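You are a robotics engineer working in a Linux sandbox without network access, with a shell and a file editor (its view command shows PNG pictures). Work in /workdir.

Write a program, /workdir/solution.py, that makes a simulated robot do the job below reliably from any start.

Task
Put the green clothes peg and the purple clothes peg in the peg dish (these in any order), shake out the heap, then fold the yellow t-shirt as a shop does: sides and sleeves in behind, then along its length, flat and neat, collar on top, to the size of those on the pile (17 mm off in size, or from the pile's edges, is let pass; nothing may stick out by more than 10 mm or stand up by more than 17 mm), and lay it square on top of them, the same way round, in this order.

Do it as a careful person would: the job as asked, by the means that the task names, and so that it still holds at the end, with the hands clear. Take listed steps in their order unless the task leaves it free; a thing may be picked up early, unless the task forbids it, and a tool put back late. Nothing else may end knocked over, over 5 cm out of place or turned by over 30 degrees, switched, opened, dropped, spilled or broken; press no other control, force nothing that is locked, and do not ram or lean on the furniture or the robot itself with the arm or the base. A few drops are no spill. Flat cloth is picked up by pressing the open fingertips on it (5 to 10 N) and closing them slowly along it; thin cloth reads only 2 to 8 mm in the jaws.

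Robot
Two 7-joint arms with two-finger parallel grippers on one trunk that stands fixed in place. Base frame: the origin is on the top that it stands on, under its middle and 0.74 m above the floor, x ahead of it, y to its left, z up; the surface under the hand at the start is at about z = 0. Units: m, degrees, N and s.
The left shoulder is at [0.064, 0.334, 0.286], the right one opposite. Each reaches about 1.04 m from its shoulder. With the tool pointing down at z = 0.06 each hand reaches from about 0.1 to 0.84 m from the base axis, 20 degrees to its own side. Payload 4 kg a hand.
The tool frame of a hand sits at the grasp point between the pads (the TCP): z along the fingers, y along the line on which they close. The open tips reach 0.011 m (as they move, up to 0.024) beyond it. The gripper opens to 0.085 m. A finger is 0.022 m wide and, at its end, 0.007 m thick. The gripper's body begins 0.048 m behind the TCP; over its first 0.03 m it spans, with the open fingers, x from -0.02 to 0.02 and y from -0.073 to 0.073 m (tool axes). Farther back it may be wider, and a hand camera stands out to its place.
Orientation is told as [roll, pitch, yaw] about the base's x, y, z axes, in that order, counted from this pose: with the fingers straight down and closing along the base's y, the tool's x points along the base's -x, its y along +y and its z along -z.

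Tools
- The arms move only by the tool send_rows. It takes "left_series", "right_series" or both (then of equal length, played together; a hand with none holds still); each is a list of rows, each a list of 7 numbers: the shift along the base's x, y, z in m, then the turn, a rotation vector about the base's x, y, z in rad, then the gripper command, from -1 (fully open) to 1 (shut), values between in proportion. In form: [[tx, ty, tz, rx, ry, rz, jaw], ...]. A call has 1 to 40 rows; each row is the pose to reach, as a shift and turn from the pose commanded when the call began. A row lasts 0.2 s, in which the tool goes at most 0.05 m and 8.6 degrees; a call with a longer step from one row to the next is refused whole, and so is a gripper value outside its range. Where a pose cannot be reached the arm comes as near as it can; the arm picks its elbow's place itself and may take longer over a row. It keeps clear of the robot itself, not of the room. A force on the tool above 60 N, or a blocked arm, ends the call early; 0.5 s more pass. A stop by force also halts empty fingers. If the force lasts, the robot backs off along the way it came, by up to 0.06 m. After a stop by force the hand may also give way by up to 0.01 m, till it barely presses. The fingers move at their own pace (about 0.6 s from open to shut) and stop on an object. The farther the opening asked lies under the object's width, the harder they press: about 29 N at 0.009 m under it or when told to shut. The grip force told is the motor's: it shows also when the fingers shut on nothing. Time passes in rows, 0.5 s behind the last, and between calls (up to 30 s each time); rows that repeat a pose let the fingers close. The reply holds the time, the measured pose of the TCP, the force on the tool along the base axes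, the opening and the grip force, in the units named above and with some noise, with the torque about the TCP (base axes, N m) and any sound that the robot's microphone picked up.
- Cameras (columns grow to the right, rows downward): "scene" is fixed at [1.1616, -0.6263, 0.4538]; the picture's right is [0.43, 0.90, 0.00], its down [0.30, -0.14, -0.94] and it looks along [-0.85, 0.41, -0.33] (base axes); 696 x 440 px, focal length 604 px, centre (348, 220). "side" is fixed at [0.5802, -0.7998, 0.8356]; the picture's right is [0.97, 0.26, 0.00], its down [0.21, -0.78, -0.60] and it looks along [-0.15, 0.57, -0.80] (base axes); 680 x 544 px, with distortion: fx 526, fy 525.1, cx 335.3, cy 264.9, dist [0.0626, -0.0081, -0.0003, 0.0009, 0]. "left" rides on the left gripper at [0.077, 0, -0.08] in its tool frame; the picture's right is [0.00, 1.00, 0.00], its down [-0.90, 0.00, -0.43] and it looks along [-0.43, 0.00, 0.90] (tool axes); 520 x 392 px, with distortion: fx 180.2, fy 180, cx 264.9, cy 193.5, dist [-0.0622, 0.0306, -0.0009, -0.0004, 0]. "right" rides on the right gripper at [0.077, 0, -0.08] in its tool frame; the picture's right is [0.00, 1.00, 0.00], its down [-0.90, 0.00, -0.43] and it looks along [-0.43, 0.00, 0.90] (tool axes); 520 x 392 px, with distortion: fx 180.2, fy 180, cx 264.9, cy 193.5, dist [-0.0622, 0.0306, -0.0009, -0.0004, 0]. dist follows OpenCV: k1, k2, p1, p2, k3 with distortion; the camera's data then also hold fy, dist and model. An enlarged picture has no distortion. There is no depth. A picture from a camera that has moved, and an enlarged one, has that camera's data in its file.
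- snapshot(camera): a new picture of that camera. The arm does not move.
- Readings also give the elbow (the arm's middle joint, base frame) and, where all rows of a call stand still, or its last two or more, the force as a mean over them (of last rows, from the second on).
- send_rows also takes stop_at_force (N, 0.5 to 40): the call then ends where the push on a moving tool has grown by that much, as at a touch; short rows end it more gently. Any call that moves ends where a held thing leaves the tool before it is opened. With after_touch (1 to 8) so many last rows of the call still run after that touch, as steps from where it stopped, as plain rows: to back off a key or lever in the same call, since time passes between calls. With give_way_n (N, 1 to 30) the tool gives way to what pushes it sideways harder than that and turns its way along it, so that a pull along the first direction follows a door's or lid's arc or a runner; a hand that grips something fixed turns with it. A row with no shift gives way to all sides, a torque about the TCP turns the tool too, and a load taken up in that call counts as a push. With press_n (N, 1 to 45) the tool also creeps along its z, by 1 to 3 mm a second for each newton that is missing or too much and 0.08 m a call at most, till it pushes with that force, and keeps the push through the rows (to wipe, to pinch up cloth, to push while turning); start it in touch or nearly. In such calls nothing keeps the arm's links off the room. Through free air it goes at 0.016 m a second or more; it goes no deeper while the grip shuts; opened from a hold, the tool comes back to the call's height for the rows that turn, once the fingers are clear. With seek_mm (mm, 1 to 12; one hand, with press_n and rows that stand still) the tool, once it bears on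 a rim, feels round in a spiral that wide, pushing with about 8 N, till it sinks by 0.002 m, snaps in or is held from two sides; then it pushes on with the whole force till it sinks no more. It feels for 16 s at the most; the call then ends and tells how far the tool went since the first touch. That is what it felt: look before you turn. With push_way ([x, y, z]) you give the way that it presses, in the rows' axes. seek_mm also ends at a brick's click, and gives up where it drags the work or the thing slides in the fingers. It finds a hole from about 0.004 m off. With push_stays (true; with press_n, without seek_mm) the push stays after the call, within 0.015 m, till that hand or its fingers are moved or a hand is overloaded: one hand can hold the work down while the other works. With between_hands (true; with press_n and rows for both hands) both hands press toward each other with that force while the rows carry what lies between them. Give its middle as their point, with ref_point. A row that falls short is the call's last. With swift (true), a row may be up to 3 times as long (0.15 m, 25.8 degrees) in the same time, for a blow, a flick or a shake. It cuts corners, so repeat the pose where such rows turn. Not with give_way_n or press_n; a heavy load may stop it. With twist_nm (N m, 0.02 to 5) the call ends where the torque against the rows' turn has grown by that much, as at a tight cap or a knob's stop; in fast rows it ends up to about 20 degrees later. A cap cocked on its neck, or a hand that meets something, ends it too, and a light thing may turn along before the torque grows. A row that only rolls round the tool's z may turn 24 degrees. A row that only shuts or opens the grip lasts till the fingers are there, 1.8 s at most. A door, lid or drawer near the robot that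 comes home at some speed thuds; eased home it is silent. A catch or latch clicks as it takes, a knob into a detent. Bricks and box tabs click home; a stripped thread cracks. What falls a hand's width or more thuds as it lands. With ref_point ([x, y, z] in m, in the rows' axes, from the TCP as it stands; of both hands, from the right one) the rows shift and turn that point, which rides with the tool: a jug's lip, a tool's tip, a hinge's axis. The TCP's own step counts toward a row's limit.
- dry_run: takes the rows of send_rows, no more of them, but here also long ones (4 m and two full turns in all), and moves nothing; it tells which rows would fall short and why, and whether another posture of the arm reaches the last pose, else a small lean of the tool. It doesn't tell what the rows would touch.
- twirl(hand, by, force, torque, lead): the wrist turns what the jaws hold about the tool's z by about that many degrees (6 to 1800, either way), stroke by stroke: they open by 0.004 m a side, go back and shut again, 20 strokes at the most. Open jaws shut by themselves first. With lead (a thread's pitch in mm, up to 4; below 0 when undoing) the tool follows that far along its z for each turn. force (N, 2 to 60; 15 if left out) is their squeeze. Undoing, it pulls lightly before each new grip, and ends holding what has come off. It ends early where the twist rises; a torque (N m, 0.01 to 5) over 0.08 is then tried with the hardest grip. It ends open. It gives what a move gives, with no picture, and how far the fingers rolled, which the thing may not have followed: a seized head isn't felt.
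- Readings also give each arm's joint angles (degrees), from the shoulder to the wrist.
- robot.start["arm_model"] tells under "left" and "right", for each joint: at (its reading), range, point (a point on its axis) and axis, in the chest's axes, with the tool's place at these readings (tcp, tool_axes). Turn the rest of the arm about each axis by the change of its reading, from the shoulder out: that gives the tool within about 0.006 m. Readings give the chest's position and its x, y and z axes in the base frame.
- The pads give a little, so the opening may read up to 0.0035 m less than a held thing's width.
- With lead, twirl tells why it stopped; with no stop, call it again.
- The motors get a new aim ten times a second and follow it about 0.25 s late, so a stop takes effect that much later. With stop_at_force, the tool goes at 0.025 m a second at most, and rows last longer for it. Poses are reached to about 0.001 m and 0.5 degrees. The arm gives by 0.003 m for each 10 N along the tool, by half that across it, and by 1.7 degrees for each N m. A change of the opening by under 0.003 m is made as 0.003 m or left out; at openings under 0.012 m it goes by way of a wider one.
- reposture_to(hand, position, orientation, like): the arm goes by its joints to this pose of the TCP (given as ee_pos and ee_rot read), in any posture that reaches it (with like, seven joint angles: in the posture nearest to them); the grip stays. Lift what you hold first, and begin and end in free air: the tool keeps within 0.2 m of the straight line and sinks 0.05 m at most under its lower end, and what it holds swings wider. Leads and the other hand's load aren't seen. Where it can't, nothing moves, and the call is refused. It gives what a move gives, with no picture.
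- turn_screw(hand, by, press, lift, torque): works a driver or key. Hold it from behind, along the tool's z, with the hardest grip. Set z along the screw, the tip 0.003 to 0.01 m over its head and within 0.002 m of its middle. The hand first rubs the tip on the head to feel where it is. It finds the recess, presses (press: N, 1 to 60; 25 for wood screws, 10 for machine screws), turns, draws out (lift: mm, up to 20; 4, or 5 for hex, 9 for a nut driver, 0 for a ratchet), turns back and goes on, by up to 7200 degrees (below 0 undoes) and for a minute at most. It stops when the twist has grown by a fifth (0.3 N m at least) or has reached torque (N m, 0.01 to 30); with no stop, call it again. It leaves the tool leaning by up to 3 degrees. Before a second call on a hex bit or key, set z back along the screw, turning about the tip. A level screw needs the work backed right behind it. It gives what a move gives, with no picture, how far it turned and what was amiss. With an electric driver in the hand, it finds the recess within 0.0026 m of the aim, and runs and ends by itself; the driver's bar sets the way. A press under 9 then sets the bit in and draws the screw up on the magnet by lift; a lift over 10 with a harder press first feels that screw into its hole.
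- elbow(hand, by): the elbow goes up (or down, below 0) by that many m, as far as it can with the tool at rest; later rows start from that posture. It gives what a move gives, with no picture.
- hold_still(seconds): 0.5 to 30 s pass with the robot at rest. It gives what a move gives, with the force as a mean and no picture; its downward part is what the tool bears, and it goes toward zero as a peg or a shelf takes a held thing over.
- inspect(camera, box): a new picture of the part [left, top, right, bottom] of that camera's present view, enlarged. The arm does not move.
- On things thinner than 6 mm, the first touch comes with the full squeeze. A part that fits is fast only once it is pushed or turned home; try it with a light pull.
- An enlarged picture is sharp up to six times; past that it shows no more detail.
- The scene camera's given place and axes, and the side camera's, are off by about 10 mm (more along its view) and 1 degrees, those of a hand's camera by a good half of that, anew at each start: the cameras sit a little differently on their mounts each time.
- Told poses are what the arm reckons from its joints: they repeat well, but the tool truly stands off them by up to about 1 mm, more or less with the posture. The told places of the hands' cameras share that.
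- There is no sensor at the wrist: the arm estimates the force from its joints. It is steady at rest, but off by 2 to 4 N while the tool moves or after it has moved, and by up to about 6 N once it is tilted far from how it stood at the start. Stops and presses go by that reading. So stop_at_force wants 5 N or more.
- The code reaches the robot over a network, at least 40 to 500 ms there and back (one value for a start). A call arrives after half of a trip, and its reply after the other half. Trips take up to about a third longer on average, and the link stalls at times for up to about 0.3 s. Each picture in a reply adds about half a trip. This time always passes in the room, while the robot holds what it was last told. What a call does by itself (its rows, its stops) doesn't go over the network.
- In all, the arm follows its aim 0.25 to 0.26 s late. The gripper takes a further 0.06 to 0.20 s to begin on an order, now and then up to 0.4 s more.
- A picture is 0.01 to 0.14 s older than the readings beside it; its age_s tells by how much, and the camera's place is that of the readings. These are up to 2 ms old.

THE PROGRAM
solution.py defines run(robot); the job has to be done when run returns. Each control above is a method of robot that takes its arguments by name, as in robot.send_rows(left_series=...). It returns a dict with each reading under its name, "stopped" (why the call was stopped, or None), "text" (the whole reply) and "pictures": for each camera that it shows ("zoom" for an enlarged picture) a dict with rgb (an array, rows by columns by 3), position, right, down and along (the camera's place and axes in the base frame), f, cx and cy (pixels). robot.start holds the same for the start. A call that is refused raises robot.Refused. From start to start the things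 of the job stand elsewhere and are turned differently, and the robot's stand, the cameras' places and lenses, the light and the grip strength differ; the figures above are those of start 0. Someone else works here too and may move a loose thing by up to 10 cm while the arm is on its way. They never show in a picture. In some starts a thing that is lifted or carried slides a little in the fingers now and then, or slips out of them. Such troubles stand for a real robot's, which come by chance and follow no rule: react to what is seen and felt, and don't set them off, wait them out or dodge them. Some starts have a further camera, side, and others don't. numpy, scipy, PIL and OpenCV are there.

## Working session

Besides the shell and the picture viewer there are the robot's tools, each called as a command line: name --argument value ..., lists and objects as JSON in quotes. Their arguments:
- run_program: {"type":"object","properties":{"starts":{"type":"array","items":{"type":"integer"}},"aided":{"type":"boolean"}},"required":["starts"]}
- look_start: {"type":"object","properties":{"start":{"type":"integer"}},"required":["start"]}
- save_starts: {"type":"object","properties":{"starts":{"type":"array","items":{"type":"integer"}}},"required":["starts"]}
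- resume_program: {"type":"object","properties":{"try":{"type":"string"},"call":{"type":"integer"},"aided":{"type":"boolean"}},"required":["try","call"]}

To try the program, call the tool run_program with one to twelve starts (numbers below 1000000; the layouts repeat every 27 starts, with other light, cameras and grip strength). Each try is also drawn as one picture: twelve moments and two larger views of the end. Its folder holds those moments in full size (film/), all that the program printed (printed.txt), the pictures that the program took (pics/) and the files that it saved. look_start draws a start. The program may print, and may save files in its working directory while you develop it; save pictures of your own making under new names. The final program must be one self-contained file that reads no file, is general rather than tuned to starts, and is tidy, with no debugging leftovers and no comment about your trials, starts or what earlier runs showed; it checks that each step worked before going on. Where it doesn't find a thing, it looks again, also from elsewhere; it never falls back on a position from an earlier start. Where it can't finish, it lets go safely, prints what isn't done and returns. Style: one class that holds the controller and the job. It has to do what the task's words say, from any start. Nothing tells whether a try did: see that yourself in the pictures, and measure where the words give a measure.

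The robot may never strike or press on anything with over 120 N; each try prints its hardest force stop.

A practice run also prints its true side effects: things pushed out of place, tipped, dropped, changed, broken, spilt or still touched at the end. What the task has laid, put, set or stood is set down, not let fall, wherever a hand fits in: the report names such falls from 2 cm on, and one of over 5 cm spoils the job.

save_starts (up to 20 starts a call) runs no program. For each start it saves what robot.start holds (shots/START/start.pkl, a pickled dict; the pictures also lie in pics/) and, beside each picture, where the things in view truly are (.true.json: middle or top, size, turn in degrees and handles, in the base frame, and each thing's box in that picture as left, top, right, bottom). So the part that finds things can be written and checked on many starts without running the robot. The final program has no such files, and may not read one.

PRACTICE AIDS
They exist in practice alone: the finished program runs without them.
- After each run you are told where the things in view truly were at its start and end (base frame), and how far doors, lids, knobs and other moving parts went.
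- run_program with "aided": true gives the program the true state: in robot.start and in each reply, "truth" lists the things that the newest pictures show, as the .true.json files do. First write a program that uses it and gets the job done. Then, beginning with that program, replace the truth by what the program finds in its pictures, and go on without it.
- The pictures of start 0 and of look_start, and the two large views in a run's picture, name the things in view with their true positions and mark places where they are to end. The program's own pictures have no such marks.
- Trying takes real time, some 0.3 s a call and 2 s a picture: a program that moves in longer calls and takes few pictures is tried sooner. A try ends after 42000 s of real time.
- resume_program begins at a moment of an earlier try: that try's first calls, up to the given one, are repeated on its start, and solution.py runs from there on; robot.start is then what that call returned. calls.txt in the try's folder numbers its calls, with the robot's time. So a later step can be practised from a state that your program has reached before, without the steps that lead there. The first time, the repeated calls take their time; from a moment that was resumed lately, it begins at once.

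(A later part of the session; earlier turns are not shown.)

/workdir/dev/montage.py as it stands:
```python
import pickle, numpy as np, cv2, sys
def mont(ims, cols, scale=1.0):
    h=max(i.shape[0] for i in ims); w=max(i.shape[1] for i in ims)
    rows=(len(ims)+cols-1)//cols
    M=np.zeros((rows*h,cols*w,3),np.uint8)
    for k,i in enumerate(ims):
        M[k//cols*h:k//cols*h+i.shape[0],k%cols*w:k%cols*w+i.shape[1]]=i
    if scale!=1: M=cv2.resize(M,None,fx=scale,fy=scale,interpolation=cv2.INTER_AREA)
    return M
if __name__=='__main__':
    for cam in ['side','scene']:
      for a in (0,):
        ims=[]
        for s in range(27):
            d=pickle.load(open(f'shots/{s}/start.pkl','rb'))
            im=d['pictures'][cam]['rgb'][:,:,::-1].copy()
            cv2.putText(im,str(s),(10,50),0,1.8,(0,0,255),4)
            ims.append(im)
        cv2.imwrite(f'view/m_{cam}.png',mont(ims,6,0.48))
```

```bash
cd /workdir && cat src/e_job.py
```

```text
# ---------------------------------------------------------------- the controller and the job

TRANSIT = 0.14      # fingertip height at which a hand passes over everything


class ShirtFolder:
    """Drives the two arms and does the job."""

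    def __init__(self, robot):
        self.robot, self.reading, self.still = robot, robot.start, False
        self.at = {}                                # the pose last commanded, by hand
        self.fix, self.grey = {}, {}                # by hand: its camera's correction and the counter's colour in it
        self.counter = self.counter_size = self.board = self.pile = self.pile_size = self.dish = None
        self.places = {}                            # where the shirt, the pile and the pegs were last seen
        self.sites = []                             # frames in which the shirt could be folded, with their costs
        self.dev_start()  # DEV

    # ------------------------------------------------------------ moving

    def sync(self, hand, gap):
        """Takes the measured pose for the commanded one."""
        turn = Rotation.from_euler('xyz', self.reading[hand + '_ee_rot'], degrees=True)
        fingers = turn.apply([0, 0, -1])
        lean = unit(fingers[:2]) * np.degrees(np.arccos(min(-fingers[2], 1)))
        p = np.array([*(self.reading[hand + '_ee_pos'] + fingers * tip_reach(gap)), *lean, 0, gap])
        p[5] = (turn_of(p).inv() * turn).as_rotvec(degrees=True)[2]
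        p[5] += wrap(roll_of(hand, p)) - roll_of(hand, p)
        self.at[hand] = p

    def home(self):
        """Brings each arm to rest with its elbow up and its wrist untwisted."""
        todo = list(HANDS)
        for hand in HANDS * 2:
            if hand in todo:
                p, side = REST[hand], 1 if hand == 'left' else -1
                joints = [-side * heading(p[:2] - SHOULDER[hand][:2]), 15, 0, 90, 0, 75, -side * roll_of(hand, p)]
                try:
                    self.reading = self.robot.reposture_to(hand=hand, position=tcp_of(p).tolist(), like=np.array(joints).tolist(),
                                                           orientation=[0, 0, float(wrap(p[5]))])
                except self.robot.Refused:
                    continue
                self.sync(hand, self.reading[hand + '_finger_gap'])
                todo.remove(hand)
        if todo:
            raise RuntimeError('an arm cannot be brought to rest')

    def rows(self, poses):
        return {hand + '_series': [[*(tcp_of(p[hand]) - tcp_of(self.at[hand])).tolist(),
                                    *(turn_of(p[hand]) * turn_of(self.at[hand]).inv()).as_rotvec().tolist(),
                                    float(np.clip(1 - 2 * p[hand][6] / OPEN, -1, 1))] for p in poses] for hand in poses[0]}

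    def move(self, path, step=0.044, rows=16, persist=0, **how):
        """Follows a path, at most `step` a row and `rows` a call. False if it was cut short.

        With `persist` it takes the path up again so many times, unless the hands have met something.
        """
        hands = [hand for hand in HANDS if any(hand in poses for poses in path)]
        full = [{hand: self.at[hand] for hand in hands}]
        for poses in path:
            full.append({**full[-1], **poses})
        pace, self.still = 3 if how.get('swift') else 1, False
        dense = between(full, step * pace, 8 * pace)[1:]
        for part in np.array_split(np.arange(len(dense)), -(-len(dense) // rows)):
            try:
                self.reading = self.robot.send_rows(**self.rows([dense[k] for k in part]), **how)
                short = bool(self.reading['stopped']) or 'out of reach' in self.reading['text']
            except self.robot.Refused as refusal:
                self.say('REFUSED', refusal)  # DEV
                self.reading, short = self.robot.hold_still(seconds=0.5), True
            self.at.update({hand: dense[part[-1]][hand].copy() for hand in hands})
            short |= any(np.linalg.norm(tcp_of(self.at[hand]) - self.reading[hand + '_ee_pos']) > 0.015 for hand in hands)
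            self.say_move(hands, short, len(part))  # DEV
            if short:
                for hand in hands:
                    self.sync(hand, self.at[hand][6])
                reached = min(part, key=lambda k: sum(np.linalg.norm(dense[k][hand][:3] - self.at[hand][:3]) for hand in hands))
                if persist and reached + 1 < len(dense) and not re.search('force|block', self.reading['stopped'] or ''):
                    self.move(dense[reached + 1:], step, rows, persist - 1, **how)
                return False
        return True

    def shifted(self, hands, shift=(0, 0, 0), **new):
        return {hand: changed(self.at[hand], shift, **new) for hand in hands}

    def parked(self, path):
        """A pose for the hand that has no part in a path, well clear of it."""
        busy, = path[0]
        idle, dense = HANDS[busy == 'left'], between([{busy: self.at[busy]}] + path, 0.08, 30)
        spots = np.array([changed(self.at[idle], z=max(self.at[idle][2], 0.25)), REST[idle], ASIDE[idle]])
        swept = arm_model(busy, np.array([poses[busy] for poses in dense]))[1].reshape(-1, 4) + [0, 0, 0, 0.06]
        lack, balls = arm_model(idle, spots)
        return {idle: spots[(lack + overlap(balls, swept) + [0, 0.001, 0.002]).argmin()]}

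    def go(self, goal):
        """Takes both hands through free air to their goals."""
        for _ in range(2):
            now, end = (ease({h: changed(p, z=max(p[2], TRANSIT)) for h, p in poses.items()})[1] for poses in (self.at, goal))
            clear = {hand: changed(p, xy=ASIDE[hand][:2], z=0.25, lean=(0, 0)) for hand, p in now.items()}
            ways = [[], [REST], [clear], [clear, REST]]
            for hand in HANDS:
                ways += [[{**now, hand: end[hand]}], [{**now, hand: clear[hand]}, {**end, hand: ASIDE[hand]}]]
            way = min(ways, key=lambda via: strain([now, *via, end]) + 0.002 * len(via))
            if self.move([now, *way, end, goal], rows=40):
                return True
            self.move([{hand: changed(p, z=max(p[2], TRANSIT)) for hand, p in self.at.items()}])
            self.home()
        return False

    def approach(self, path, above, gap):
        """Brings the hands over the start of a path."""
        goal = ease({hand: changed(p, -above * tool_axes(p)[:, 2], gap=gap) for hand, p in path[0].items()})[1]
        return self.go(goal if len(goal) > 1 else {**goal, **self.parked(path)})

    # ------------------------------------------------------------ looking

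    def picture(self, hand, cells=None, z=0.0):
        """A picture from a hand at rest; with the cells of a map, enlarged on what it can see of them."""
        if not self.still:
            self.reading, self.still = self.robot.hold_still(seconds=0.5), True
        picture = self.robot.snapshot(camera=hand)['pictures'][hand]
        if cells is not None:
            place, axes = camera_of(picture, self.fix[hand])
            spots = cells[::20, ::20].reshape(-1, 2)
            rays = (np.c_[spots, np.full(len(spots), z)] - place) @ axes.T
            pixels = picture['f'] * rays[:, :2] / np.maximum(rays[:, 2:], 0.02) + [picture['cx'], picture['cy']]
            low, high = (np.clip(edge, [70, 0], [450, 256]) for edge in (pixels.min(0), pixels.max(0)))
            if (high - low).min() > 20:
                picture = self.robot.inspect(camera=hand, box=[int(v) for v in (*low, *high)])['pictures']['zoom']
        return {**picture, 'hand': hand, 'gap': self.reading[hand + '_finger_gap']}

    def view(self, picture, cells, z):
        colour, seen = top_view(picture, self.fix[picture['hand']], cells, z)
        return colour / self.grey[picture['hand']], seen

    def look(self, centre, half, z=0.0):
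        """A picture from above of everything within `half` of a place."""
        point, found = np.array([*centre[:2], z]), []
        for hand in HANDS:
            poses, cost, balls = viewpoints(hand, point, np.clip(half / 0.56, 0.24, 0.56))
            cost += np.abs(poses[:, 5] - self.at[hand][5]) / 3000 + np.linalg.norm(poses[:, :2] - self.at[hand][:2], axis=1) / 20
            found.append((cost.min(), {hand: poses[cost.argmin()]}))
        goal = min(found, key=lambda option: option[0])[1]
        (hand, p), = goal.items()
        self.go({**goal, **self.parked([goal, {hand: changed(p, z=p[2] / 2)}])})
        return self.picture(hand, raster(centre, half, 0.002), z)

    def on_counter(self, points, margin=0.0):
        return box_distance(self.counter, self.counter_size, points) < -margin

    def survey(self):
        """Looks over the whole counter: calibrates the cameras and notes roughly where the things are."""
        self.say('survey')  # DEV
        shots, cells = [], raster((0.35, 0), 0.85, 0.002)
        stops = [((0.36, 0.28), 0.40, 180, (0, 12)), ((0.42, 0.24), 0.44, 270, (0, 0)), ((0.54, 0.24), 0.44, 270, (26, 0)),
                 ((0.38, 0.20), 0.40, 360, (0, 0)), ((0.34, 0.22), 0.22, 230, (0, 0)), ((0.42, 0.32), 0.42, 300, (10, 16))]
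        for count, (xy, z, closing, lean) in enumerate(stops * 2, 1):
            flip = np.array([1, -1])
            self.go(ease({'left': pose(xy, z, closing, OPEN, lean),
                          'right': pose(xy * flip, z, 540 - closing, OPEN, lean * flip)})[1])
            shots = shots[-10:] + [(hand, self.picture(hand)) for hand in HANDS]
            if count % len(stops) == 0:
                self.fix, matches, error = calibrate(shots)
                self.say('calibrated', matches, error, self.fix)  # DEV
                if matches > 150 and error < 0.001:
                    break
        else:
            raise RuntimeError('the cameras cannot be calibrated')
        views = [top_view(picture, self.fix[hand], cells, 0) for hand, picture in shots]
        self.counter, self.counter_size, bare = find_counter(views, cells)
        for hand in HANDS:
            self.grey[hand] = np.median(np.vstack([colour[seen & bare] for (colour, seen), shot in zip(views, shots)
                                                   if shot[0] == hand]), 0)
        self.places = {}
        for name, z in ('yellow', 0.02), ('blue', PILE_TOP), ('green', 0.025), ('purple', 0.025):
            votes = sum(blur(tinted(self.view(picture, cells, z)[0], name), 2) for _, picture in shots)
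            votes *= self.on_counter(cells, -0.02)
            if votes.max() > 0.8:
                self.places[name] = cells[largest(votes > 0.45 * votes.max())].mean(0)
        if 'yellow' in self.places:     # the counter goes on behind the shirt
            for half in 0.2, 0.3:
                picture = self.look(self.places['yellow'], half)
                views.append(top_view(picture, self.fix[picture['hand']], cells, 0))
            self.counter, self.counter_size, _ = find_counter(views, cells)
        self.say('counter', self.counter, self.counter_size, self.places, self.grey)  # DEV

    def find(self, name, half, z, measure):
        """Looks at the thing of this colour until `measure` makes something of the picture, surveying anew if need be."""
        for attempt in range(4):
            if attempt == 2 or name not in self.places:
                self.survey()
            if name in self.places:
                found = measure(self.look(self.places[name], half + 0.1 * (attempt % 2), z))
                if found is not None:
                    return found
        raise RuntimeError(f'the {name} thing is not to be found')

    def measure_pile(self, picture):
        """Notes the frames of the pile and of its board."""
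        cells = raster(self.places['blue'], 0.36, 0.001)
        colour, seen = self.view(picture, cells, PILE_TOP - 0.012)
        blue = largest(opened(tinted(colour, 'blue') & self.on_counter(cells, -0.03), 2))
        if blue.sum() < 5000:
            return None
        self.places['blue'] = cells[blue].mean(0)
        if blue.sum() < 30000 or (ndimage.binary_dilation(blue, iterations=3) & ~seen).any():
            return None
        self.pile, self.pile_size = find_pile(cells[blue])
        colour = self.view(picture, cells, BOARD_TOP)[0]
        board = (tinted(colour, 'brown') | tinted(colour, 'red') | tinted(colour, 'blue')) & self.on_counter(cells, -0.01)
        board = cells[largest(opened(board & ~ndimage.binary_dilation(tinted(colour, 'yellow'), iterations=6), 3))]
        frame = tight_box(board)[0]
        frame[2] += 90 * np.round((self.pile[2] - frame[2]) / 90)
        self.board = moved(frame, 0, inner(frame, board)[:, 1].max() - BOARD[1] / 2)
        self.say('pile', self.pile, self.pile_size, 'board', self.board)  # DEV
        return self.pile

    # ------------------------------------------------------------ the pegs

    def floor_at(self, point):
        return BOARD_TOP if box_distance(self.board, BOARD, point[:2]) < 0.012 else 0.0

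    def dish_in(self, picture, near, half, guess=None):
        cells = raster(near, half, 0.001)
        colour, seen = self.view(picture, cells, BOARD_TOP + DISH_RIM)
        seen &= self.on_counter(cells, -0.03)
        frame, score = find_dish(colour, seen, cells, guess) if seen.any() else (None, 0)
        self.say('dish', frame, score)  # DEV
        return frame if score > (0.98 if guess is None else 0.66) else None

    def peg_in(self, picture, name):
        cells = raster(self.places[name], 0.25, 0.001)
        peg = find_peg(self.view(picture, cells, 0.025)[0], cells, name, self.on_counter(cells, -0.02))
        if peg:
            self.places[name] = peg[0][:2]
        return peg

    def find_the_dish(self):
        """Looks for the dish where it was, or else on the board's free end, then from straight above it."""
        half = 0.2 if self.dish is None else 0.14
        for _ in range(6):
            near = self.board[:2] * 2 - self.pile[:2] if self.dish is None else self.dish[:2]
            picture = self.look(near, half, BOARD_TOP + DISH_RIM)
            frame = self.dish_in(picture, near, half)
            if frame is None:
                half = min(half + 0.08, 0.34)
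            else:
                self.dish = frame
                if np.linalg.norm(frame[:2] - near) < 0.02 and half < 0.15:
                    return picture
                half = 0.14
        raise RuntimeError('the peg dish is not to be found')

    def peg_grip(self, frame, points, others):
        """Where on a peg, and how wide open, the fingers pass best between it and its neighbours."""
        best = -np.inf, None
        for lengthwise, across, gap in itertools.product((0, -0.007, 0.007, -0.014, 0.014), np.arange(-4, 5, 2) / 1000, (0.024, 0.03, 0.036)):
            grip = moved(frame, across, lengthwise)
            room = []
            for side in -1, 1:
                finger = moved(grip, side * (gap / 2 + 0.004))
                room += [box_distance(finger, (0.008, 0.022), np.vstack([points, *others])).min(),
                         box_distance(self.dish, DISH, outer(finger, CORNERS * (0.008, 0.022))).min()]
            score = min(*room, 0.008) - 0.1 * abs(lengthwise) - 0.2 * abs(across)
            if score > best[0]:
                best = score, (grip, gap)
        return best[1]

    def dish_slot(self, name, pegs):
        """The frame in the dish in which a peg is to lie: along it, on the side that the other peg leaves free."""
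        inside = [inner(self.dish, pegs[other][0][:2]) for other in pegs if other != name]
        taken = [x for x, y in inside if abs(x) < DISH[0] / 2 and abs(y) < DISH[1] / 2]
        return moved(self.dish, -0.015 * np.copysign(1, taken[0]) if taken else 0.013)

    def put_peg(self, name, pegs):
        """One try at carrying a peg into the dish."""
        self.say('put', name)  # DEV
        frame, points = pegs[name]
        others = [pegs[other][1] for other in pegs if other != name]
        low, high = self.floor_at(frame) + 0.003, BOARD_TOP + DISH_RIM + 0.012
        slot, options = self.dish_slot(name, pegs), []
        for turn in wrap(2 * (slot[2] - frame[2])) / 2 + np.array([0, -180, 180]):
            cost, path = carry([pose(frame, low, frame[2] + 90), pose(slot, high, frame[2] + 90 + turn)])
            options.append((cost + abs(turn) / 1500, path))
        path = min(options, key=lambda option: option[0])[1]
        (hand, first), = path[0].items()
        last = path[1][hand]
        self.approach([{hand: changed(first, -0.03 * tool_axes(first)[:, 0])}] + path, 0.075, 0.04)
        peg = self.peg_in(self.picture(hand), name)
        if not peg or np.linalg.norm(peg[0][:2] - frame[:2]) > 0.012 or abs(wrap(2 * (peg[0][2] - frame[2]))) > 30:
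            return
        grip, gap = self.peg_grip(*peg, others)
        first = changed(first, xy=grip[:2], yaw=first[5] + wrap(2 * (grip[2] - first[5])) / 2, gap=gap)
        first[2] += np.abs(tool_axes(first)[2, :2]) @ [0.011, 0.012]
        back = -tool_axes(first)[:, 2]
        if (self.move([{hand: changed(first, back * 0.05)}]) and self.move([{hand: first}], stop_at_force=10)
                and self.move([{hand: changed(first, gap=0)}] * 3) and self.holds_peg(hand)):
            self.move([{hand: changed(first, z=high, gap=0)}], 0.02)
            if not self.lower_peg(hand, last, (grip - peg[0])[:2] @ toward(first[5]), first[2] - self.floor_at(frame)):
                self.move([self.shifted([hand], z=high), {hand: changed(first, z=high, gap=0)}], 0.03)
                self.move([{hand: changed(first, gap=0)}], stop_at_force=8)
        self.move([self.shifted([hand], gap=min(self.reading[hand + '_finger_gap'] + 0.008, gap))] * 3)
        self.move([self.shifted([hand], -0.06 * tool_axes(self.at[hand])[:, 2])], 0.03)

    def holds_peg(self, hand):
        return 0.006 < self.reading[hand + '_finger_gap'] < 0.024

    def lower_peg(self, hand, over, off_centre, height):
        """Looks at the dish once more and sets the held peg down in it. False if the peg is still held above it."""
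        self.move([{hand: changed(over, -0.04 * tool_axes(over)[:, 0] * [1, 1, 0] + [0, 0, 0.008])}], 0.03)
        if not self.holds_peg(hand):
            return True
        if self.dish_in(self.picture(hand), self.dish[:2], 0.1, self.dish) is None:
            return False
        over = changed(over, xy=over[:2] + off_centre * toward(over[5]))
        floor = self.floor_at(self.dish) + DISH_FLOOR + height
        self.move([{hand: over}], 0.03)
        self.move([{hand: changed(over, z=floor + 0.0005)}], stop_at_force=8)
        return self.at[hand][2] < floor + 0.012

    def tidy_pegs(self):
        for _ in range(10):
            picture = self.find_the_dish()
            pegs = {name: self.peg_in(picture, name) if name in self.places else None for name in PEGS}
            for name in PEGS:
                pegs[name] = pegs[name] or self.find(name, 0.14, 0.025, lambda shot: self.peg_in(shot, name))
            loose = [name for name in PEGS if np.percentile(box_distance(self.dish, DISH, pegs[name][1]), 98) > -0.002]
            self.say('pegs', {n: p[0] for n, p in pegs.items()}, loose)  # DEV
            if not loose:
                return
            self.put_peg(max(loose, key=lambda name: np.linalg.norm(pegs[name][0][:2] - self.dish[:2])), pegs)
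        raise RuntimeError('the pegs are not both in the dish')
```

```bash
cd /workdir && cat src/f_cloth.py src/y_dev.py src/z_run.py
```

```text
    # ------------------------------------------------------------ cloth in the hands

    def top_at(self, point):
        return PILE_TOP if box_distance(self.pile, PILE, point[:2]) < 0.015 else self.floor_at(point)

    def holds_cloth(self, hands):
        return all(self.reading[hand + '_finger_gap'] > 0.0009 for hand in hands)

    def edge_below(self, hand, grip, z):
        """Where along its y axis a grip's line leaves the cloth, as the hand above it sees it; None if not near."""
        cells = raster(grip, 0.09, 0.001)
        x, y = inner(grip, cells[largest(opened(tinted(self.view(self.picture(hand), cells, z)[0], 'yellow'), 2))]).T
        y = y[np.abs(x) < 0.004]
        return y.min() if len(y) > 50 else None

    def pinch(self, path, grips, inset=INSET):
        """Takes the cloth at the start of a path: the outer finger gathers its edge against the inner one."""
        own = {hand: min(grips, key=lambda grip: np.linalg.norm(grip[:2] - p[:2])) for hand, p in path[0].items()}
        gap = inset + 0.01
        start = ease({hand: changed(p, xy=outer(own[hand], (0, -gap / 3)), lean=(0, 0)) for hand, p in path[0].items()}, True)[1]

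        def jaws(opening, up):
            return {hand: changed(p, xy=outer(own[hand], (0, -opening / 2 - 0.001)), gap=opening,
                                  z=self.top_at(p) + up + np.abs(tool_axes(p)[2, :2]) @ [0.011, opening / 2 + 0.004])
                    for hand, p in start.items()}

        if not self.approach([jaws(gap, 0)] + path[1:], 0.08, gap):
            return False
        for hand, grip in own.items():
            edge = self.edge_below(hand, grip, self.top_at(grip) + 0.004)
            self.say('edge', hand, edge, -inset)  # DEV
            if edge is None or abs(edge + inset) > 0.025:
                return False
        if self.move([jaws(gap, 0.025)]) and self.move([jaws(gap, 0.0015)] * 2, 0.012):
            self.move([jaws(gap * part, 0.0015) for part in (0.7, 0.4, 0.15, 0, 0)])
            if self.holds_cloth(own):
                return True
        self.move([jaws(gap, 0.006)] * 2 + [jaws(gap, 0.06)], 0.03)
        return False

    def release(self, hands, way, wipe=0.025, gap=0.024):
        """Opens the fingers, strokes the edge that they held flat along the heading `way`, and rises."""
        path = [self.shifted(hands, gap=gap)]
        for reach, up in (gap / 2, 0), (wipe, 0), (0.005, 0.02), (0, 0.06):
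            path.append(ease({hand: changed(p, (*toward(way) * reach, up)) for hand, p in path[-1].items()})[1])
        for poses in path:
            for p in poses.values():
                p[2] += abs(tool_axes(p)[2, 1]) * gap / 2
        self.move(path[1:2] + path[1:], 0.024, persist=1)

    def press(self, frames, floor=0.0):
        """Presses the cloth down at one or two frames with the shut fingertips."""
        cost, path = share([[pose(frame, floor + 0.004, frame[2])] for frame in frames])
        if cost > 1 and len(frames) > 1:
            for frame in frames:
                self.press([frame], floor)
        elif cost <= 1 and self.approach(path, 0.06, 0):
            self.move([self.shifted(path[0], z=floor + 0.03), path[0], path[0], self.shifted(path[0])], 0.016)

    # ------------------------------------------------------------ spreading the shirt

    def shirt_in(self, picture, z):
        """The shirt's outline, its hem if that shows, and whether its print shows. None unless it is all in view."""
        cells = raster(self.places['yellow'], 0.42, 0.001)
        colour, seen = self.view(picture, cells, z)
        yellow = largest(closed(opened(tinted(colour, 'yellow') & self.on_counter(cells, -0.1), 3), 4))
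        if yellow.sum() < 8000:
            return None
        printed = opened((tinted(colour, 'green') | tinted(colour, 'blue') | tinted(colour, 'red')) & self.on_counter(cells)
                         & (box_distance(self.board, BOARD, cells) > 0.03), 2)
        mask = ndimage.binary_fill_holes(largest(closed(yellow | printed, 4)))
        self.places['yellow'] = np.array(cv2.minEnclosingCircle(np.float32(cells[mask]))[0])
        if (ndimage.binary_dilation(mask, iterations=3) & ~seen).any():
            return None
        outline = outline_of(mask, cells)
        self.dev_view(colour, cells, outline)  # DEV
        return outline, find_hem(outline, colour, cells), (printed & mask).sum() > 100

    def see_shirt(self, half, z=0.005):
        return self.find('yellow', half, z, lambda picture: self.shirt_in(picture, z))

    def room_for(self, shape, drop, grips):
        """For each heading a cost and the frame in which a shape, and grips on it, have most room on the counter."""
        def hard(points):
            return np.min([box_distance(self.board, BOARD, points), *(np.linalg.norm(points - foot, axis=-1) - 0.05 for foot in FEET)], 0)

        def ledge(points):
            return -box_distance(self.counter, self.counter_size, points)

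        middle = np.array([0, shape[:, 1].mean()])
        body = np.vstack([along(shape, 0.03), along(shape * [0.45, 1], 0.06)])
        swept = np.vstack([body, [(x, drop + 0.05) for x in (-0.15, 0, 0.15)]])
        centres = raster((0.4, 0), 0.45, 0.01).reshape(-1, 2)
        centres = centres[(hard(centres) > 0.12) & (ledge(centres) > 0.1) & (centres[:, 0] > 0.12)]
        for angle in range(-180, 180, 15):
            on = [centres[:, None] + outer(np.array([0, 0, angle]), points - middle) for points in (swept, body, grips)]
            margin = np.min([hard(on[0]).min(1), ledge(on[1]).min(1) + 0.04, ledge(on[2]).min(1)], 0)
            cramped = np.maximum(0.27 - np.linalg.norm(on[2], axis=-1), 0).max(1)
            far = np.maximum(np.linalg.norm(on[0][:, -2], axis=-1) - 0.6, 0)
            k = (np.minimum(margin, 0.03) - 0.1 * (cramped + far) - 0.02 * np.linalg.norm(centres - [0.38, 0], axis=1)).argmax()
            yield 40 * max(0.025 - margin[k], 0), moved(np.array([*centres[k], angle]), *-middle)

    def plan_sites(self):
        """Notes where the shirt could lie to be folded, by how much room there is and how well the arms get at it."""
        self.sites = []
        for cost, site in sorted(self.room_for(SHIRT, LENGTH, mirrored([(0.165, 0), (0.22, 0.31), (0.07, LENGTH)])), key=lambda found: found[0]):
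            outline = along(outer(site, SHIRT), 0.002)
            works = [side_tracks(site, side_grips(outline, site, side), side * PILE[0] / 2) for side in (-1, 1)]
            works += [collar_tracks(site, collar_grips(outline, site, INSET), LENGTH / 2),
                      [track[5:] for track in lay_tracks(hem_grips(outline, along(outer(site, [(-HEM / 2, 0), (HEM / 2, 0)]), 0.002)),
                                                         moved(site, 0, INSET), HEM - 0.028, LENGTH - INSET, 0.47)]]
            limit = min([found[0] for found in self.sites] + [8]) + 2
            for tracks in works:
                if cost < limit:
                    cost += share([track[::2] for track in tracks], firm=() if tracks is works[-1] else (0,))[0]
            if cost < limit:
                cost += self.plan_drag(moved(site, 0, LENGTH / 2 - 0.035, 180), PILE[1], 0.035)[0]
                self.sites.append((cost + (abs(site[2]) > 90) * self.knob('away', 1.0), site))
        self.sites.sort(key=lambda found: found[0])
        self.say('sites', [(round(c, 2), s.round(3).tolist()) for c, s in self.sites])  # DEV

    def plan_lay(self, options, span, drop, height):
        """Cost, path, grips and site of the easiest of several lays, each given by a cost, grips and a site."""
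        best = np.inf, None, None, None
        for cost, grips, site in sorted(options, key=lambda option: option[0]):
            if cost < min(best[0], 12):
                more, path = share(lay_tracks(grips, site, span, drop, height))
                best = min(best, (cost + more, path, grips, site), key=lambda found: found[0])
        self.say('lay', best[0], best[2], best[3])  # DEV
        return best

    def draw_out(self, path, site, widest, shake):
        """Lifts the pinched shirt, pulls it taut between the hands, shakes it and draws it out on the counter."""
        lifted = self.move(path[1:4], 0.04, persist=1) and self.holds_cloth(HANDS)
        across = unit(path[3]['left'][:2] - path[3]['right'][:2])

        def apart(poses, span):
            middle = (poses['left'][:2] + poses['right'][:2]) / 2
            return ease({hand: changed(poses[hand], xy=middle + across * side * span / 2, lean=(0, 0))
                         for hand, side in zip(HANDS, (1, -1))})[1]

        if lifted:
            self.move([apart(path[3], widest)], 0.02, stop_at_force=5)
        span = np.linalg.norm(self.at['left'][:2] - self.at['right'][:2]) - 0.012
        self.say('span', span + 0.012)  # DEV
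        top = apart(path[3], span)
        self.move([top])
        if lifted and shake:
            down = {hand: changed(p, (*-toward(site[2]) * 0.04, -0.07)) for hand, p in top.items()}
            self.move([down, top] * 3 + [top] * 2, swift=True)
        self.dev_shot(top['left'][:3] / 2 + top['right'][:3] / 2 - [0, 0, 0.22], 0.65)  # DEV
        self.move([apart(poses, span) for poses in path[5:-1]], 0.035, persist=2)
        self.release(HANDS, site[2] + 180)

    def fetch(self, outline, goal):
        """Pulls the shirt with one hand a stretch toward a place where both hands reach it."""
        tip = outline[np.linalg.norm(outline - goal, axis=1).argmin()]
        grip = min(tip_grips(outline, 0), key=lambda grip: np.linalg.norm(grip[:2] - tip))
        way = unit(goal - grip[:2]) * np.clip(np.linalg.norm(goal - grip[:2]), 0.08, 0.2)
        cost, path = share([[pose(grip[:2] + way * k, z, grip[2]) for k, z in ((0, 0), (0.2, 0.03), (1, 0.03), (1, 0.005))]])
        self.say('fetch', cost, grip, way)  # DEV
        if cost < 3 and self.pinch(path, [grip], INSET + 0.004):
            self.move(path[1:], 0.03, persist=1)
            self.release(path[0], grip[2] + 180)
            self.places['yellow'] = self.places['yellow'] + way / 2

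    def spread(self):
        """Shakes the shirt out and lays it flat, face down. Gives its outline and its frame."""
        half, tries = 0.2, 0
        for attempt in range(9):
            outline, hem, face_up = self.see_shirt(half)
            shirt = fit_shirt(outline)
            edge = along(SHIRT, 0.01)
            off, body = np.abs(depth_in(outline, outer(shirt, edge))), np.abs(edge[:, 0]) < 0.165
            self.say('shirt', shirt, 'body', np.percentile(off[body], (50, 90, 100)), 'sleeves', off[~body & (edge[:, 0] < 0)].max(), off[~body & (edge[:, 0] > 0)].max(), 'hem', hem is not None, 'up', face_up, sorted(DEBUG)[:2]); DEBUG.clear()  # DEV
            self.dev_frame(shirt); self.keep()  # DEV
            if not face_up and np.percentile(off[body], 90) < 0.016 and off.max() < 0.05:
                return outline, shirt
            if np.percentile(off[body], 70) < 0.02:
                hem = stretch_between(outline, *outer(shirt, [(-HEM / 2, 0), (HEM / 2, 0)]))
            by_hem = hem is not None and len(hem) > 100
            if by_hem:
                grips = hem_grips(outline, hem)[::-1 if face_up else 1]
                cost, path, grips, site = self.plan_lay([(cost, grips, moved(site, 0, INSET)) for cost, site in self.sites],
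                                                        HEM - 0.028, LENGTH - INSET, 0.47)
            else:
                grips, goal = tip_grips(outline, tries // 2), self.sites[0][1]
                cost, path, grips, site = self.plan_lay(
                    [(cost + abs(wrap(site[2] - goal[2])) / 90 + 2 * swap, grips[::-1] if swap else grips, site) for swap in (0, 1)
                     for cost, site in self.room_for(DRAPED, 0.30, mirrored([(0.16, 0.31), (0.2, 0.0)]))], 0.42, 0.30, 0.42)
                tries += 1
            if path is None or ease({hand: changed(p, lean=(0, 0)) for hand, p in path[0].items()}, True)[0] > 1.2:
                self.fetch(outline, outer(self.sites[0][1], (0, LENGTH / 2)))
                half, tries = 0.3, 0
            elif self.pinch(path, grips, INSET + 0.004 * (not by_hem)):
                self.draw_out(path, site, HEM - 0.012 if by_hem else 0.48, not by_hem)
                half, self.places['yellow'] = 0.3, outer(site, (0, 0.19 if by_hem else 0.12))
        raise RuntimeError('the shirt does not lie flat')

    # ------------------------------------------------------------ folding it

    def fold(self, tracks, grips, inset=INSET):
        """Pinches the cloth, carries it along the tracks and lets it go. False if it could not be taken."""
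        cost, path = share(tracks)
        self.say('fold', cost, grips)  # DEV
        if cost > 4 or not self.pinch(path, grips, inset):
            return False
        self.move(path[1:3], 0.035, persist=1)  # DEV
        self.dev_shot([*self.places['yellow'], 0.05], 0.55)  # DEV
        self.move(path[3:], 0.035, persist=1)
        self.release(path[0], grips[0][2], self.knob('wipe', 0.02))
        return True

    def fold_side(self, outline, shirt, side, line):
        """Folds one side and its sleeve in. Gives the new outline and frame."""
        for _ in range(3):
            grips = side_grips(outline, shirt, side)
            done = self.fold(side_tracks(shirt, grips, line), grips, 0.022)
            if done and self.knob('press', 1):
                self.press([moved(shirt, line - side * 0.004, 0.385, 90)])
            outline = self.see_shirt(0.28)[0]
            edge = along(SHIRT, 0.01)
            shirt = fit_edges(outline, shirt, edge[(np.abs(edge[:, 0]) < 0.07) | ((side * edge[:, 0] < 0) & (np.abs(edge[:, 0]) < 0.165) & (side < 0))])
            x, y = inner(shirt, outline).T
            self.dev_frame(shirt); self.say('side', side, line, shirt, [np.round((x[np.abs(y - k) < 0.005].min(), x[np.abs(y - k) < 0.005].max()), 4).tolist() for k in (0.02, 0.1, 0.2, 0.28, 0.34, 0.38)]); self.keep()  # DEV
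            if done:
                return outline, shirt
        raise RuntimeError('a side of the shirt cannot be folded in')

    def fold_length(self, outline, strip):
        for _ in range(3):
            y = inner(strip, outline)[:, 1]
            inset = self.knob('collar', 0.038)
            grips = collar_grips(outline, strip, inset)
            done = self.fold(collar_tracks(strip, grips, (np.percentile(y, 5) + y.max() - 0.013) / 2), grips, inset)
            if done:
                self.places['yellow'] = outer(strip, (0, 0.11))
                return self.see_shirt(0.18, 0.015)[0]
            outline = self.see_shirt(0.28)[0]
        raise RuntimeError('the shirt cannot be folded along its length')

    def plan_drag(self, grip, length, inset):
        """Cost and path of the easiest way to pull the folded shirt onto the pile."""
        goal, best = moved(self.pile, 0, inset - length / 2), (np.inf, None)
        for run_in in 0.22, 0.26, 0.30, 0.36:
            track = drag_track(grip, goal, run_in)
            cost, path = share([track])
            stage = outer(goal, (0, run_in + 0.13))
            cost += (np.abs(np.diff(np.array(track)[:, 5])).sum() / 400 + max(0.28 - run_in, 0) * 5
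                     + 20 * max(box_distance(self.counter, self.counter_size, stage) + 0.11, 0))
            best = min(best, (cost, path), key=lambda found: found[0])
        return best

    def stack(self, outline, strip):
        inset = self.knob('drag', 0.035)
        for _ in range(3):
            self.find('blue', 0.24, PILE_TOP, self.measure_pile)
            packet, size = packet_of(outline, strip[2] + 180)
            grip = edge_grip(outline, outer(packet, (0, -size[1] / 2)), packet[2], inset)
            cost, path = self.plan_drag(grip, size[1], inset)
            self.say('packet', packet, size, cost); self.keep()  # DEV
            if self.pinch(path, [grip], inset):
                self.move(path[1:-3], 0.03, persist=1)
                self.dev_shot([*next(iter(path[-4].values()))[:2], 0.03], 0.5)  # DEV
                self.move(path[-3:-2], 0.03, persist=1)  # DEV
                self.dev_shot([*next(iter(path[-3].values()))[:2], 0.03], 0.5)  # DEV
                self.move(path[-2:], 0.03, persist=1)
                self.dev_shot([*self.pile[:2], 0.06], 0.4)  # DEV
                self.release(path[0], self.pile[2] + 180, 0.03, 0.03)
                self.places['yellow'] = self.pile[:2]
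                outline = self.see_shirt(0.18, PILE_TOP + 0.015)[0]
                packet, size = packet_of(outline, self.pile[2])
                self.say('placed', inner(self.pile, packet[:2]), wrap(packet[2] - self.pile[2]), size); self.keep()  # DEV
                for y in 0.085, -0.095:
                    self.press([moved(packet, x, y) for x in (-0.068, 0.068)], PILE_TOP + 0.004)
                self.press([moved(packet, 0, -0.09)], PILE_TOP + 0.004)
                outline = self.see_shirt(0.18, PILE_TOP + 0.015)[0]
                packet, size = packet_of(outline, self.pile[2])
                self.say('pressed', inner(self.pile, packet[:2]), wrap(packet[2] - self.pile[2]), size)  # DEV
                return
            outline = self.see_shirt(0.18, 0.015)[0]
        raise RuntimeError('the folded shirt cannot be taken up')

    def fold_shirt(self):
        self.plan_sites()
        outline, shirt = self.spread()
        line = self.knob('line', 0.088)
        outline, shirt = self.fold_side(outline, shirt, -1, -line)
        x, y = inner(shirt, outline).T
        first = np.median([x[np.abs(y - level) < 0.005].min() for level in np.arange(0.03, 0.38, 0.02)])
        outline, shirt = self.fold_side(outline, shirt, 1, line + np.clip(first + 0.092, -0.008, 0.008))
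        x, y = inner(shirt, outline).T
        strip = moved(shirt, np.mean(np.percentile(x[(y > 0.05) & (y < 0.38)], (15, 85))))
        self.stack(self.fold_length(outline, strip), strip)

    def dev_start(self):  # DEV
        import time, os  # DEV
        self.t0, self.log, self.clock = time.time(), open('log.txt', 'w'), time.time  # DEV
        np.set_printoptions(suppress=True, precision=4, linewidth=250, legacy='1.25')  # DEV
        try: self.number = int(os.getcwd().split('start')[-1])  # DEV
        except ValueError: self.number = 0  # DEV
        self.variant = self.number // 27 % 6  # DEV
        self.has_side = 'side' in self.robot.start['pictures']  # DEV
        self.cams = {k: {a: b for a, b in v.items() if a != 'rgb'} for k, v in self.robot.start['pictures'].items() if k in ('side', 'scene')}  # DEV
    def knob(self, name, default):  # DEV
        return KNOBS[name][self.variant] if name in KNOBS else default  # DEV
    def say(self, *words):  # DEV
        print(f"[{self.clock() - self.t0:.0f}s t={self.reading['time']}]", *words, file=self.log, flush=True)  # DEV
    def say_move(self, hands, short, n):  # DEV
        r = self.reading; import inspect  # DEV
        self.say('  ', inspect.stack()[2].function, n, *[f"{h[0]} {np.round(self.at[h], 3).tolist()} F{r[h + '_wrist_force']} g{r[h + '_finger_gap']}" for h in hands], *([ 'SHORT', (r['stopped'] or '')[:160], [r[h + '_ee_pos'] for h in hands], [l[:250] for l in r['text'].split('\n') if 'reach' in l or 'angles' in l]] if short else []))  # DEV
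    def keep(self):  # DEV
        import pickle  # DEV
        pickle.dump({k: v for k, v in vars(self).items() if k not in ('robot', 'reading', 'log', 'clock', 't0', 'drawn')}, open(f"state_{self.reading['time']:.0f}.pkl", 'wb'))  # DEV
    def dev_shot(self, point, size, names=('side', 'scene')):  # DEV
        for name, c in self.cams.items():  # DEV
            if name not in names: continue  # DEV
            ray = (np.array(point) - c['position']) @ np.array([c['right'], c['down'], c['along']]).T  # DEV
            u, v, h = c['cx'] + c['f'] * ray[0] / ray[2], c['cy'] + c['f'] * ray[1] / ray[2], c['f'] * size / 2 / ray[2]  # DEV
            box = np.clip([u - h, v - 0.8 * h, u + h, v + 0.8 * h], 0, [2 * c['cx'] - 25, 2 * c['cy'] - 25] * 2)  # DEV
            try: r = self.robot.inspect(camera=name, box=[int(k) for k in box])  # DEV
            except self.robot.Refused as e: self.say('no shot', e); continue  # DEV
            cv2.imwrite(f"v_{self.reading['time']:06.1f}_{name}.jpg", r['pictures']['zoom']['rgb'][..., ::-1])  # DEV
            truth = [t for t in r.get('truth') or [] if 'yellow' in str(t.get('name'))]  # DEV
            if truth and name == 'scene': self.say('TRUTH', {k: v for k, v in truth[0].items() if k not in ('name', 'box', 'boxes')})  # DEV
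    def dev_view(self, colour, cells, outline):  # DEV
        self.drawn = np.ascontiguousarray(np.uint8(np.clip(colour * 110, 0, 255))[..., ::-1]), cells[0, 0], f"v_{self.reading['time']:06.1f}_a.jpg"; self.outline = outline  # DEV
        cv2.polylines(self.drawn[0], [np.int32((outline - cells[0, 0]) * 1000)], True, (0, 0, 255), 1); cv2.imwrite(self.drawn[2], self.drawn[0][::-1])  # DEV
        self.dev_shot([*self.places['yellow'], 0.03], 0.1 + np.ptp(outline, axis=0).max())  # DEV
    def dev_frame(self, frame):  # DEV
        cv2.polylines(self.drawn[0], [np.int32((outer(frame, SHIRT) - self.drawn[1]) * 1000)], True, (255, 255, 0), 1); cv2.imwrite(self.drawn[2], self.drawn[0][::-1])  # DEV

    # ------------------------------------------------------------ the job

    def run(self):
        try:
            self.home()
            self.survey()
            self.find('blue', 0.24, PILE_TOP, self.measure_pile)
            self.keep()  # DEV
            try: self.tidy_pegs()  # DEV
            except RuntimeError as e: print('PEGS', e)  # DEV
            self.keep()  # DEV
            self.fold_shirt()
            self.go(REST)
        except RuntimeError as trouble:
            print('Not done:', trouble)
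        print(f'took {self.clock() - self.t0:.0f} s', '.' * 1300)  # DEV


KNOBS = dict(away=[1, 1, 1, -0.5, -0.5, 1], wipe=[0.02, 0.0, 0.02, 0.02, 0.0, 0.035], press=[1, 1, 0, 1, 0, 1], collar=[0.038, 0.024, 0.038, 0.024, 0.038, 0.03])  # DEV


def run(robot):
    ShirtFolder(robot).run()
```

```bash
cd /workdir && ls; ls -d */012* tries/* 2>/dev/null | head; cat dev/mock.py; cat dev/lib.py; cat dev/lg; cat dev/rev.py
```

```text
dev
pics
runs
shots
solution.py
src
src_012
start0
view
runs/012_start113
runs/012_start16
runs/012_start160
runs/012_start49
runs/012_start65
runs/012_start94
"""whole cloth flow on a kinematic stand-in with ideal outlines"""
from layouts import *
from fake import Fake
import io
HEAP=np.array([(-.014,-.02),(0.01,-.022),(.03,.0),(.04,-.07),(.12,-.075),(.16,-.06),(.17,-.012),(.218,-.01),(.214,.03),(.20,.07),(.16,.06),(.12,.11),(.06,.09),(.01,.04),(-.012,.02),(-.014,-.02)])
def clipx(P,lo,hi): return np.c_[np.clip(P[:,0],lo,hi),P[:,1]]
def ol(P):
    cells=raster(P.mean(0),.45,.001); m=np.zeros(cells.shape[:2],'u1'); cv2.fillPoly(m,[np.int32((P-cells[0,0])*1000)],1); return outline_of(m>0,cells)
class Mock(ShirtFolder):
    def dev_start(s): s.variant=0; s.notes=[]; s.polys=[]; s.worst=0
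    def say(s,*a): s.notes.append(a)
    def say_move(s,hands,short,n): pass
    def move(s,path,*a,**k):
        full=[dict(s.at)]
        for p in path: full.append({**full[-1],**p})
        e=strain(full)
        if e>0.018:
            import inspect; D=between(full); A={h:arm_model(h,np.array([d[h] for d in D])) for h in HANDS}; o=overlap(A['left'][1],A['right'][1]); q=(A['left'][0]+A['right'][0]+o).argmax()
            s.notes.append(('STRAIN',inspect.stack()[1].function,'%d/%d l%.0f r%.0f o%.0f'%(q,len(D),A['left'][0][q]*1e3,A['right'][0][q]*1e3,o[q]*1e3)))
            if os.environ.get('V'): print(s.notes[-1],D[q])
        return super().move(path,*a,**k)
    def keep(s): pass
    def dev_shot(s,*a): pass
    def dev_frame(s,*a): pass
    def find(s,*a): pass
    def picture(s,*a): pass
    def holds_cloth(s,h): return True
    def pinch(s,path,grips,inset=INSET): s.inset=inset; s.grips=grips; return super().pinch(path,grips,inset)
    def edge_below(s,*a): return -s.inset
    def see_shirt(s,half,z=0): s.look(s.places['yellow'],half); o=ol(s.P); s.polys.append(s.P); return o,(stretch_between(o,*s.hem) if s.hem is not None else None),s.up
    def draw_out(s,path,site,widest,shake):
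        super().draw_out(path,site,widest,shake)
        if shake: s.P=outer(site,DRAPED); s.hem=outer(site,[(.17,.32),(-.17,.32)]); s.up=bool(np.linalg.norm(s.grips[0][:2])>np.linalg.norm(s.grips[1][:2]))
        else: s.F=moved(site,0,-INSET); s.P=outer(s.F,SHIRT); s.hem=None; s.up=False; s.n=0
    def fetch(s,o,goal):
        p=s.places['yellow']; super().fetch(o,goal); d=(s.places['yellow']-p)*2; k=np.linalg.norm(s.P-s.grips[0][:2],axis=1)<.05; s.P=s.P+d*k[:,None]
    def fold(s,*a):
        r=super().fold(*a); s.n+=1
        s.P=outer(s.F,[clipx(SHIRT,-.092,1),clipx(SHIRT,-.092,.092),np.array([(-.092,0),(-.05,-.013),(.05,-.013),(.092,0),(.092,.21),(-.092,.21)])][s.n-1]); return r
def work(n):
    j=layout(n); m=Mock(Fake(n%27)); m.variant=n//27
    for k in('counter','counter_size','board','pile','pile_size','dish'): setattr(m,k,getattr(j,k))
    C,D=j.heap[2:]; m.P=outer(np.array([*D,heading(C-D)+90]),HEAP); m.hem=None; m.up=False; m.places={'yellow':(C+D)/2}; t=time.time()
    m.home()
    try: m.fold_shirt(); end='ok'
    except RuntimeError as e: end=str(e)
    out=[]
    for a in m.notes:
        if a[0]=='sites': out.append('S'+str([(float(c),int(s[2])) for c,s in a[1][:3]]))
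        if a[0]=='lay': out.append('lay %.1f A%s'%(a[1],None if a[3] is None else int(a[3][2])))
        if a[0] in('fold','fetch'): out.append('%s %.1f'%a[:2])
        if a[0]=='packet': out.append('Z %.1f'%a[3])
        if a[0] in('STRAIN','REFUSED'): out.append('%s!%s'%a[1:3])
    print(n,int(j.counter[2]),end,'%.0fs'%(time.time()-t),'T%.0f'%m.robot.t,' | '.join(out),flush=True)
    cols=[(255,0,0),(255,160,0),(255,255,0),(0,255,0),(0,255,255),(255,0,255)]
    return draw(j,[(p,cols[min(i,5)]) for i,p in enumerate(m.polys)],[],str(n))
if __name__=='__main__':
    from multiprocessing import Pool
    ns=[int(a) for a in sys.argv[1:]] or range(27)
    show(Pool(2).map(work,ns,1),min(7,len(ns)),0.9 if len(ns)>6 else 1.3)
import sys,glob,json,os,pickle,time,numpy as np,cv2
sys.path.insert(0,'/workdir/dev')
from geo import load
from truths import things
from montage import mont
exec(compile(''.join(open(f).read() for f in sorted(glob.glob('/workdir/src/*.py'))),'solution.py','exec'),globals())
np.set_printoptions(suppress=True,precision=3,linewidth=220)
def show(ims,cols,scale=1,name='cat'): cv2.imwrite(f'/workdir/view/{name}.png',mont([np.ascontiguousarray(np.uint8(np.clip(i,0,255))[:,:,::-1]) for i in ims],cols,scale))
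def pics(run,kind=None):
    out=[];hand=None
    for f in sorted(glob.glob(f'/workdir/runs/{run}/pics/*.png')):
        k=f[:-4].split('_')[-1]
        if k in HANDS: hand=k
        if k in HANDS+('zoom',) and not f.split('/')[-1].startswith('000') and (kind is None or (k=='zoom')==(kind=='zoom')): out.append((f,hand))
    return out
def shot(fh,gap=OPEN): return {**load(fh[0]),'hand':fh[1],'gap':gap}
def job(run,k=0):
    j=object.__new__(ShirtFolder); fs=sorted(glob.glob(f'/workdir/runs/{run}/state_*.pkl'),key=lambda f:float(f.split('_')[-1][:-4])); vars(j).update(pickle.load(open(fs[k],'rb'))); j.say=lambda *a:None; return j
#!/bin/bash
for r in "$@"; do echo "== $r"; grep -E -v '^\[[0-9]*s t=[0-9.]*\]    ' /workdir/runs/$r/log.txt | grep -E -v 'TRUTH|sites|calibr|survey|counter|\] (dish|pegs|put|pile)' | sed 's/array//g; s/  */ /g' | cut -c1-${W:-210}; grep SHORT /workdir/runs/$r/log.txt | sed 's/  */ /g' | cut -c1-420; done
"""rev.py run [kinds] [from] [to]: montage of the dev pictures of a try"""
import sys,glob,cv2,numpy as np
sys.path.insert(0,'/workdir/dev')
from montage import mont
def cell(f,w=400,h=330):
    im=cv2.imread(f)
    if f.endswith('_a.jpg'):
        b,g,r=np.moveaxis(np.int32(im),2,0); red=cv2.erode(np.uint8((b<.55*g)&(g>.66*r)&(g>50)),np.ones((9,9)))>0; y,x=np.nonzero(red)
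        if len(x): cx,cy=(x.min()+x.max())//2,(y.min()+y.max())//2; r=max(np.ptp(x),np.ptp(y))//2+40; im=cv2.getRectSubPix(im,(int(2*r*w/h),int(2*r)),(float(cx),float(cy)))
    k=min(w/im.shape[1],h/im.shape[0]); im=cv2.resize(im,None,fx=k,fy=k,interpolation=cv2.INTER_AREA); out=np.zeros((h,w,3),'u1'); out[:im.shape[0],:im.shape[1]]=im[:h,:w]
    cv2.putText(out,f.split('/')[-2].split('start')[1]+' '+f.split('/')[-1][2:-4],(3,14),0,.5,(255,255,255),1); return out
def files(run,kinds='a,side,scene',t0=0,t1=9999):
    return [f for f in sorted(glob.glob(f'/workdir/runs/{run}/v_*.jpg')) if f[:-4].split('_')[-1] in kinds.split(',') and float(t0)<=float(f.split('/')[-1].split('_')[1])<=float(t1)]
def out(fs,cols=4,w=400,h=330): cv2.imwrite('/workdir/view/cat.png',mont([cell(f,w,h) for f in fs],cols,1))
if __name__=='__main__':
    fs=[f for r in sys.argv[1].split(',') for f in files(r,*sys.argv[2:])]; print(len(fs)); out(fs,5 if len(fs)>16 else 4,*((360,300) if len(fs)>16 else (400,330)))
```

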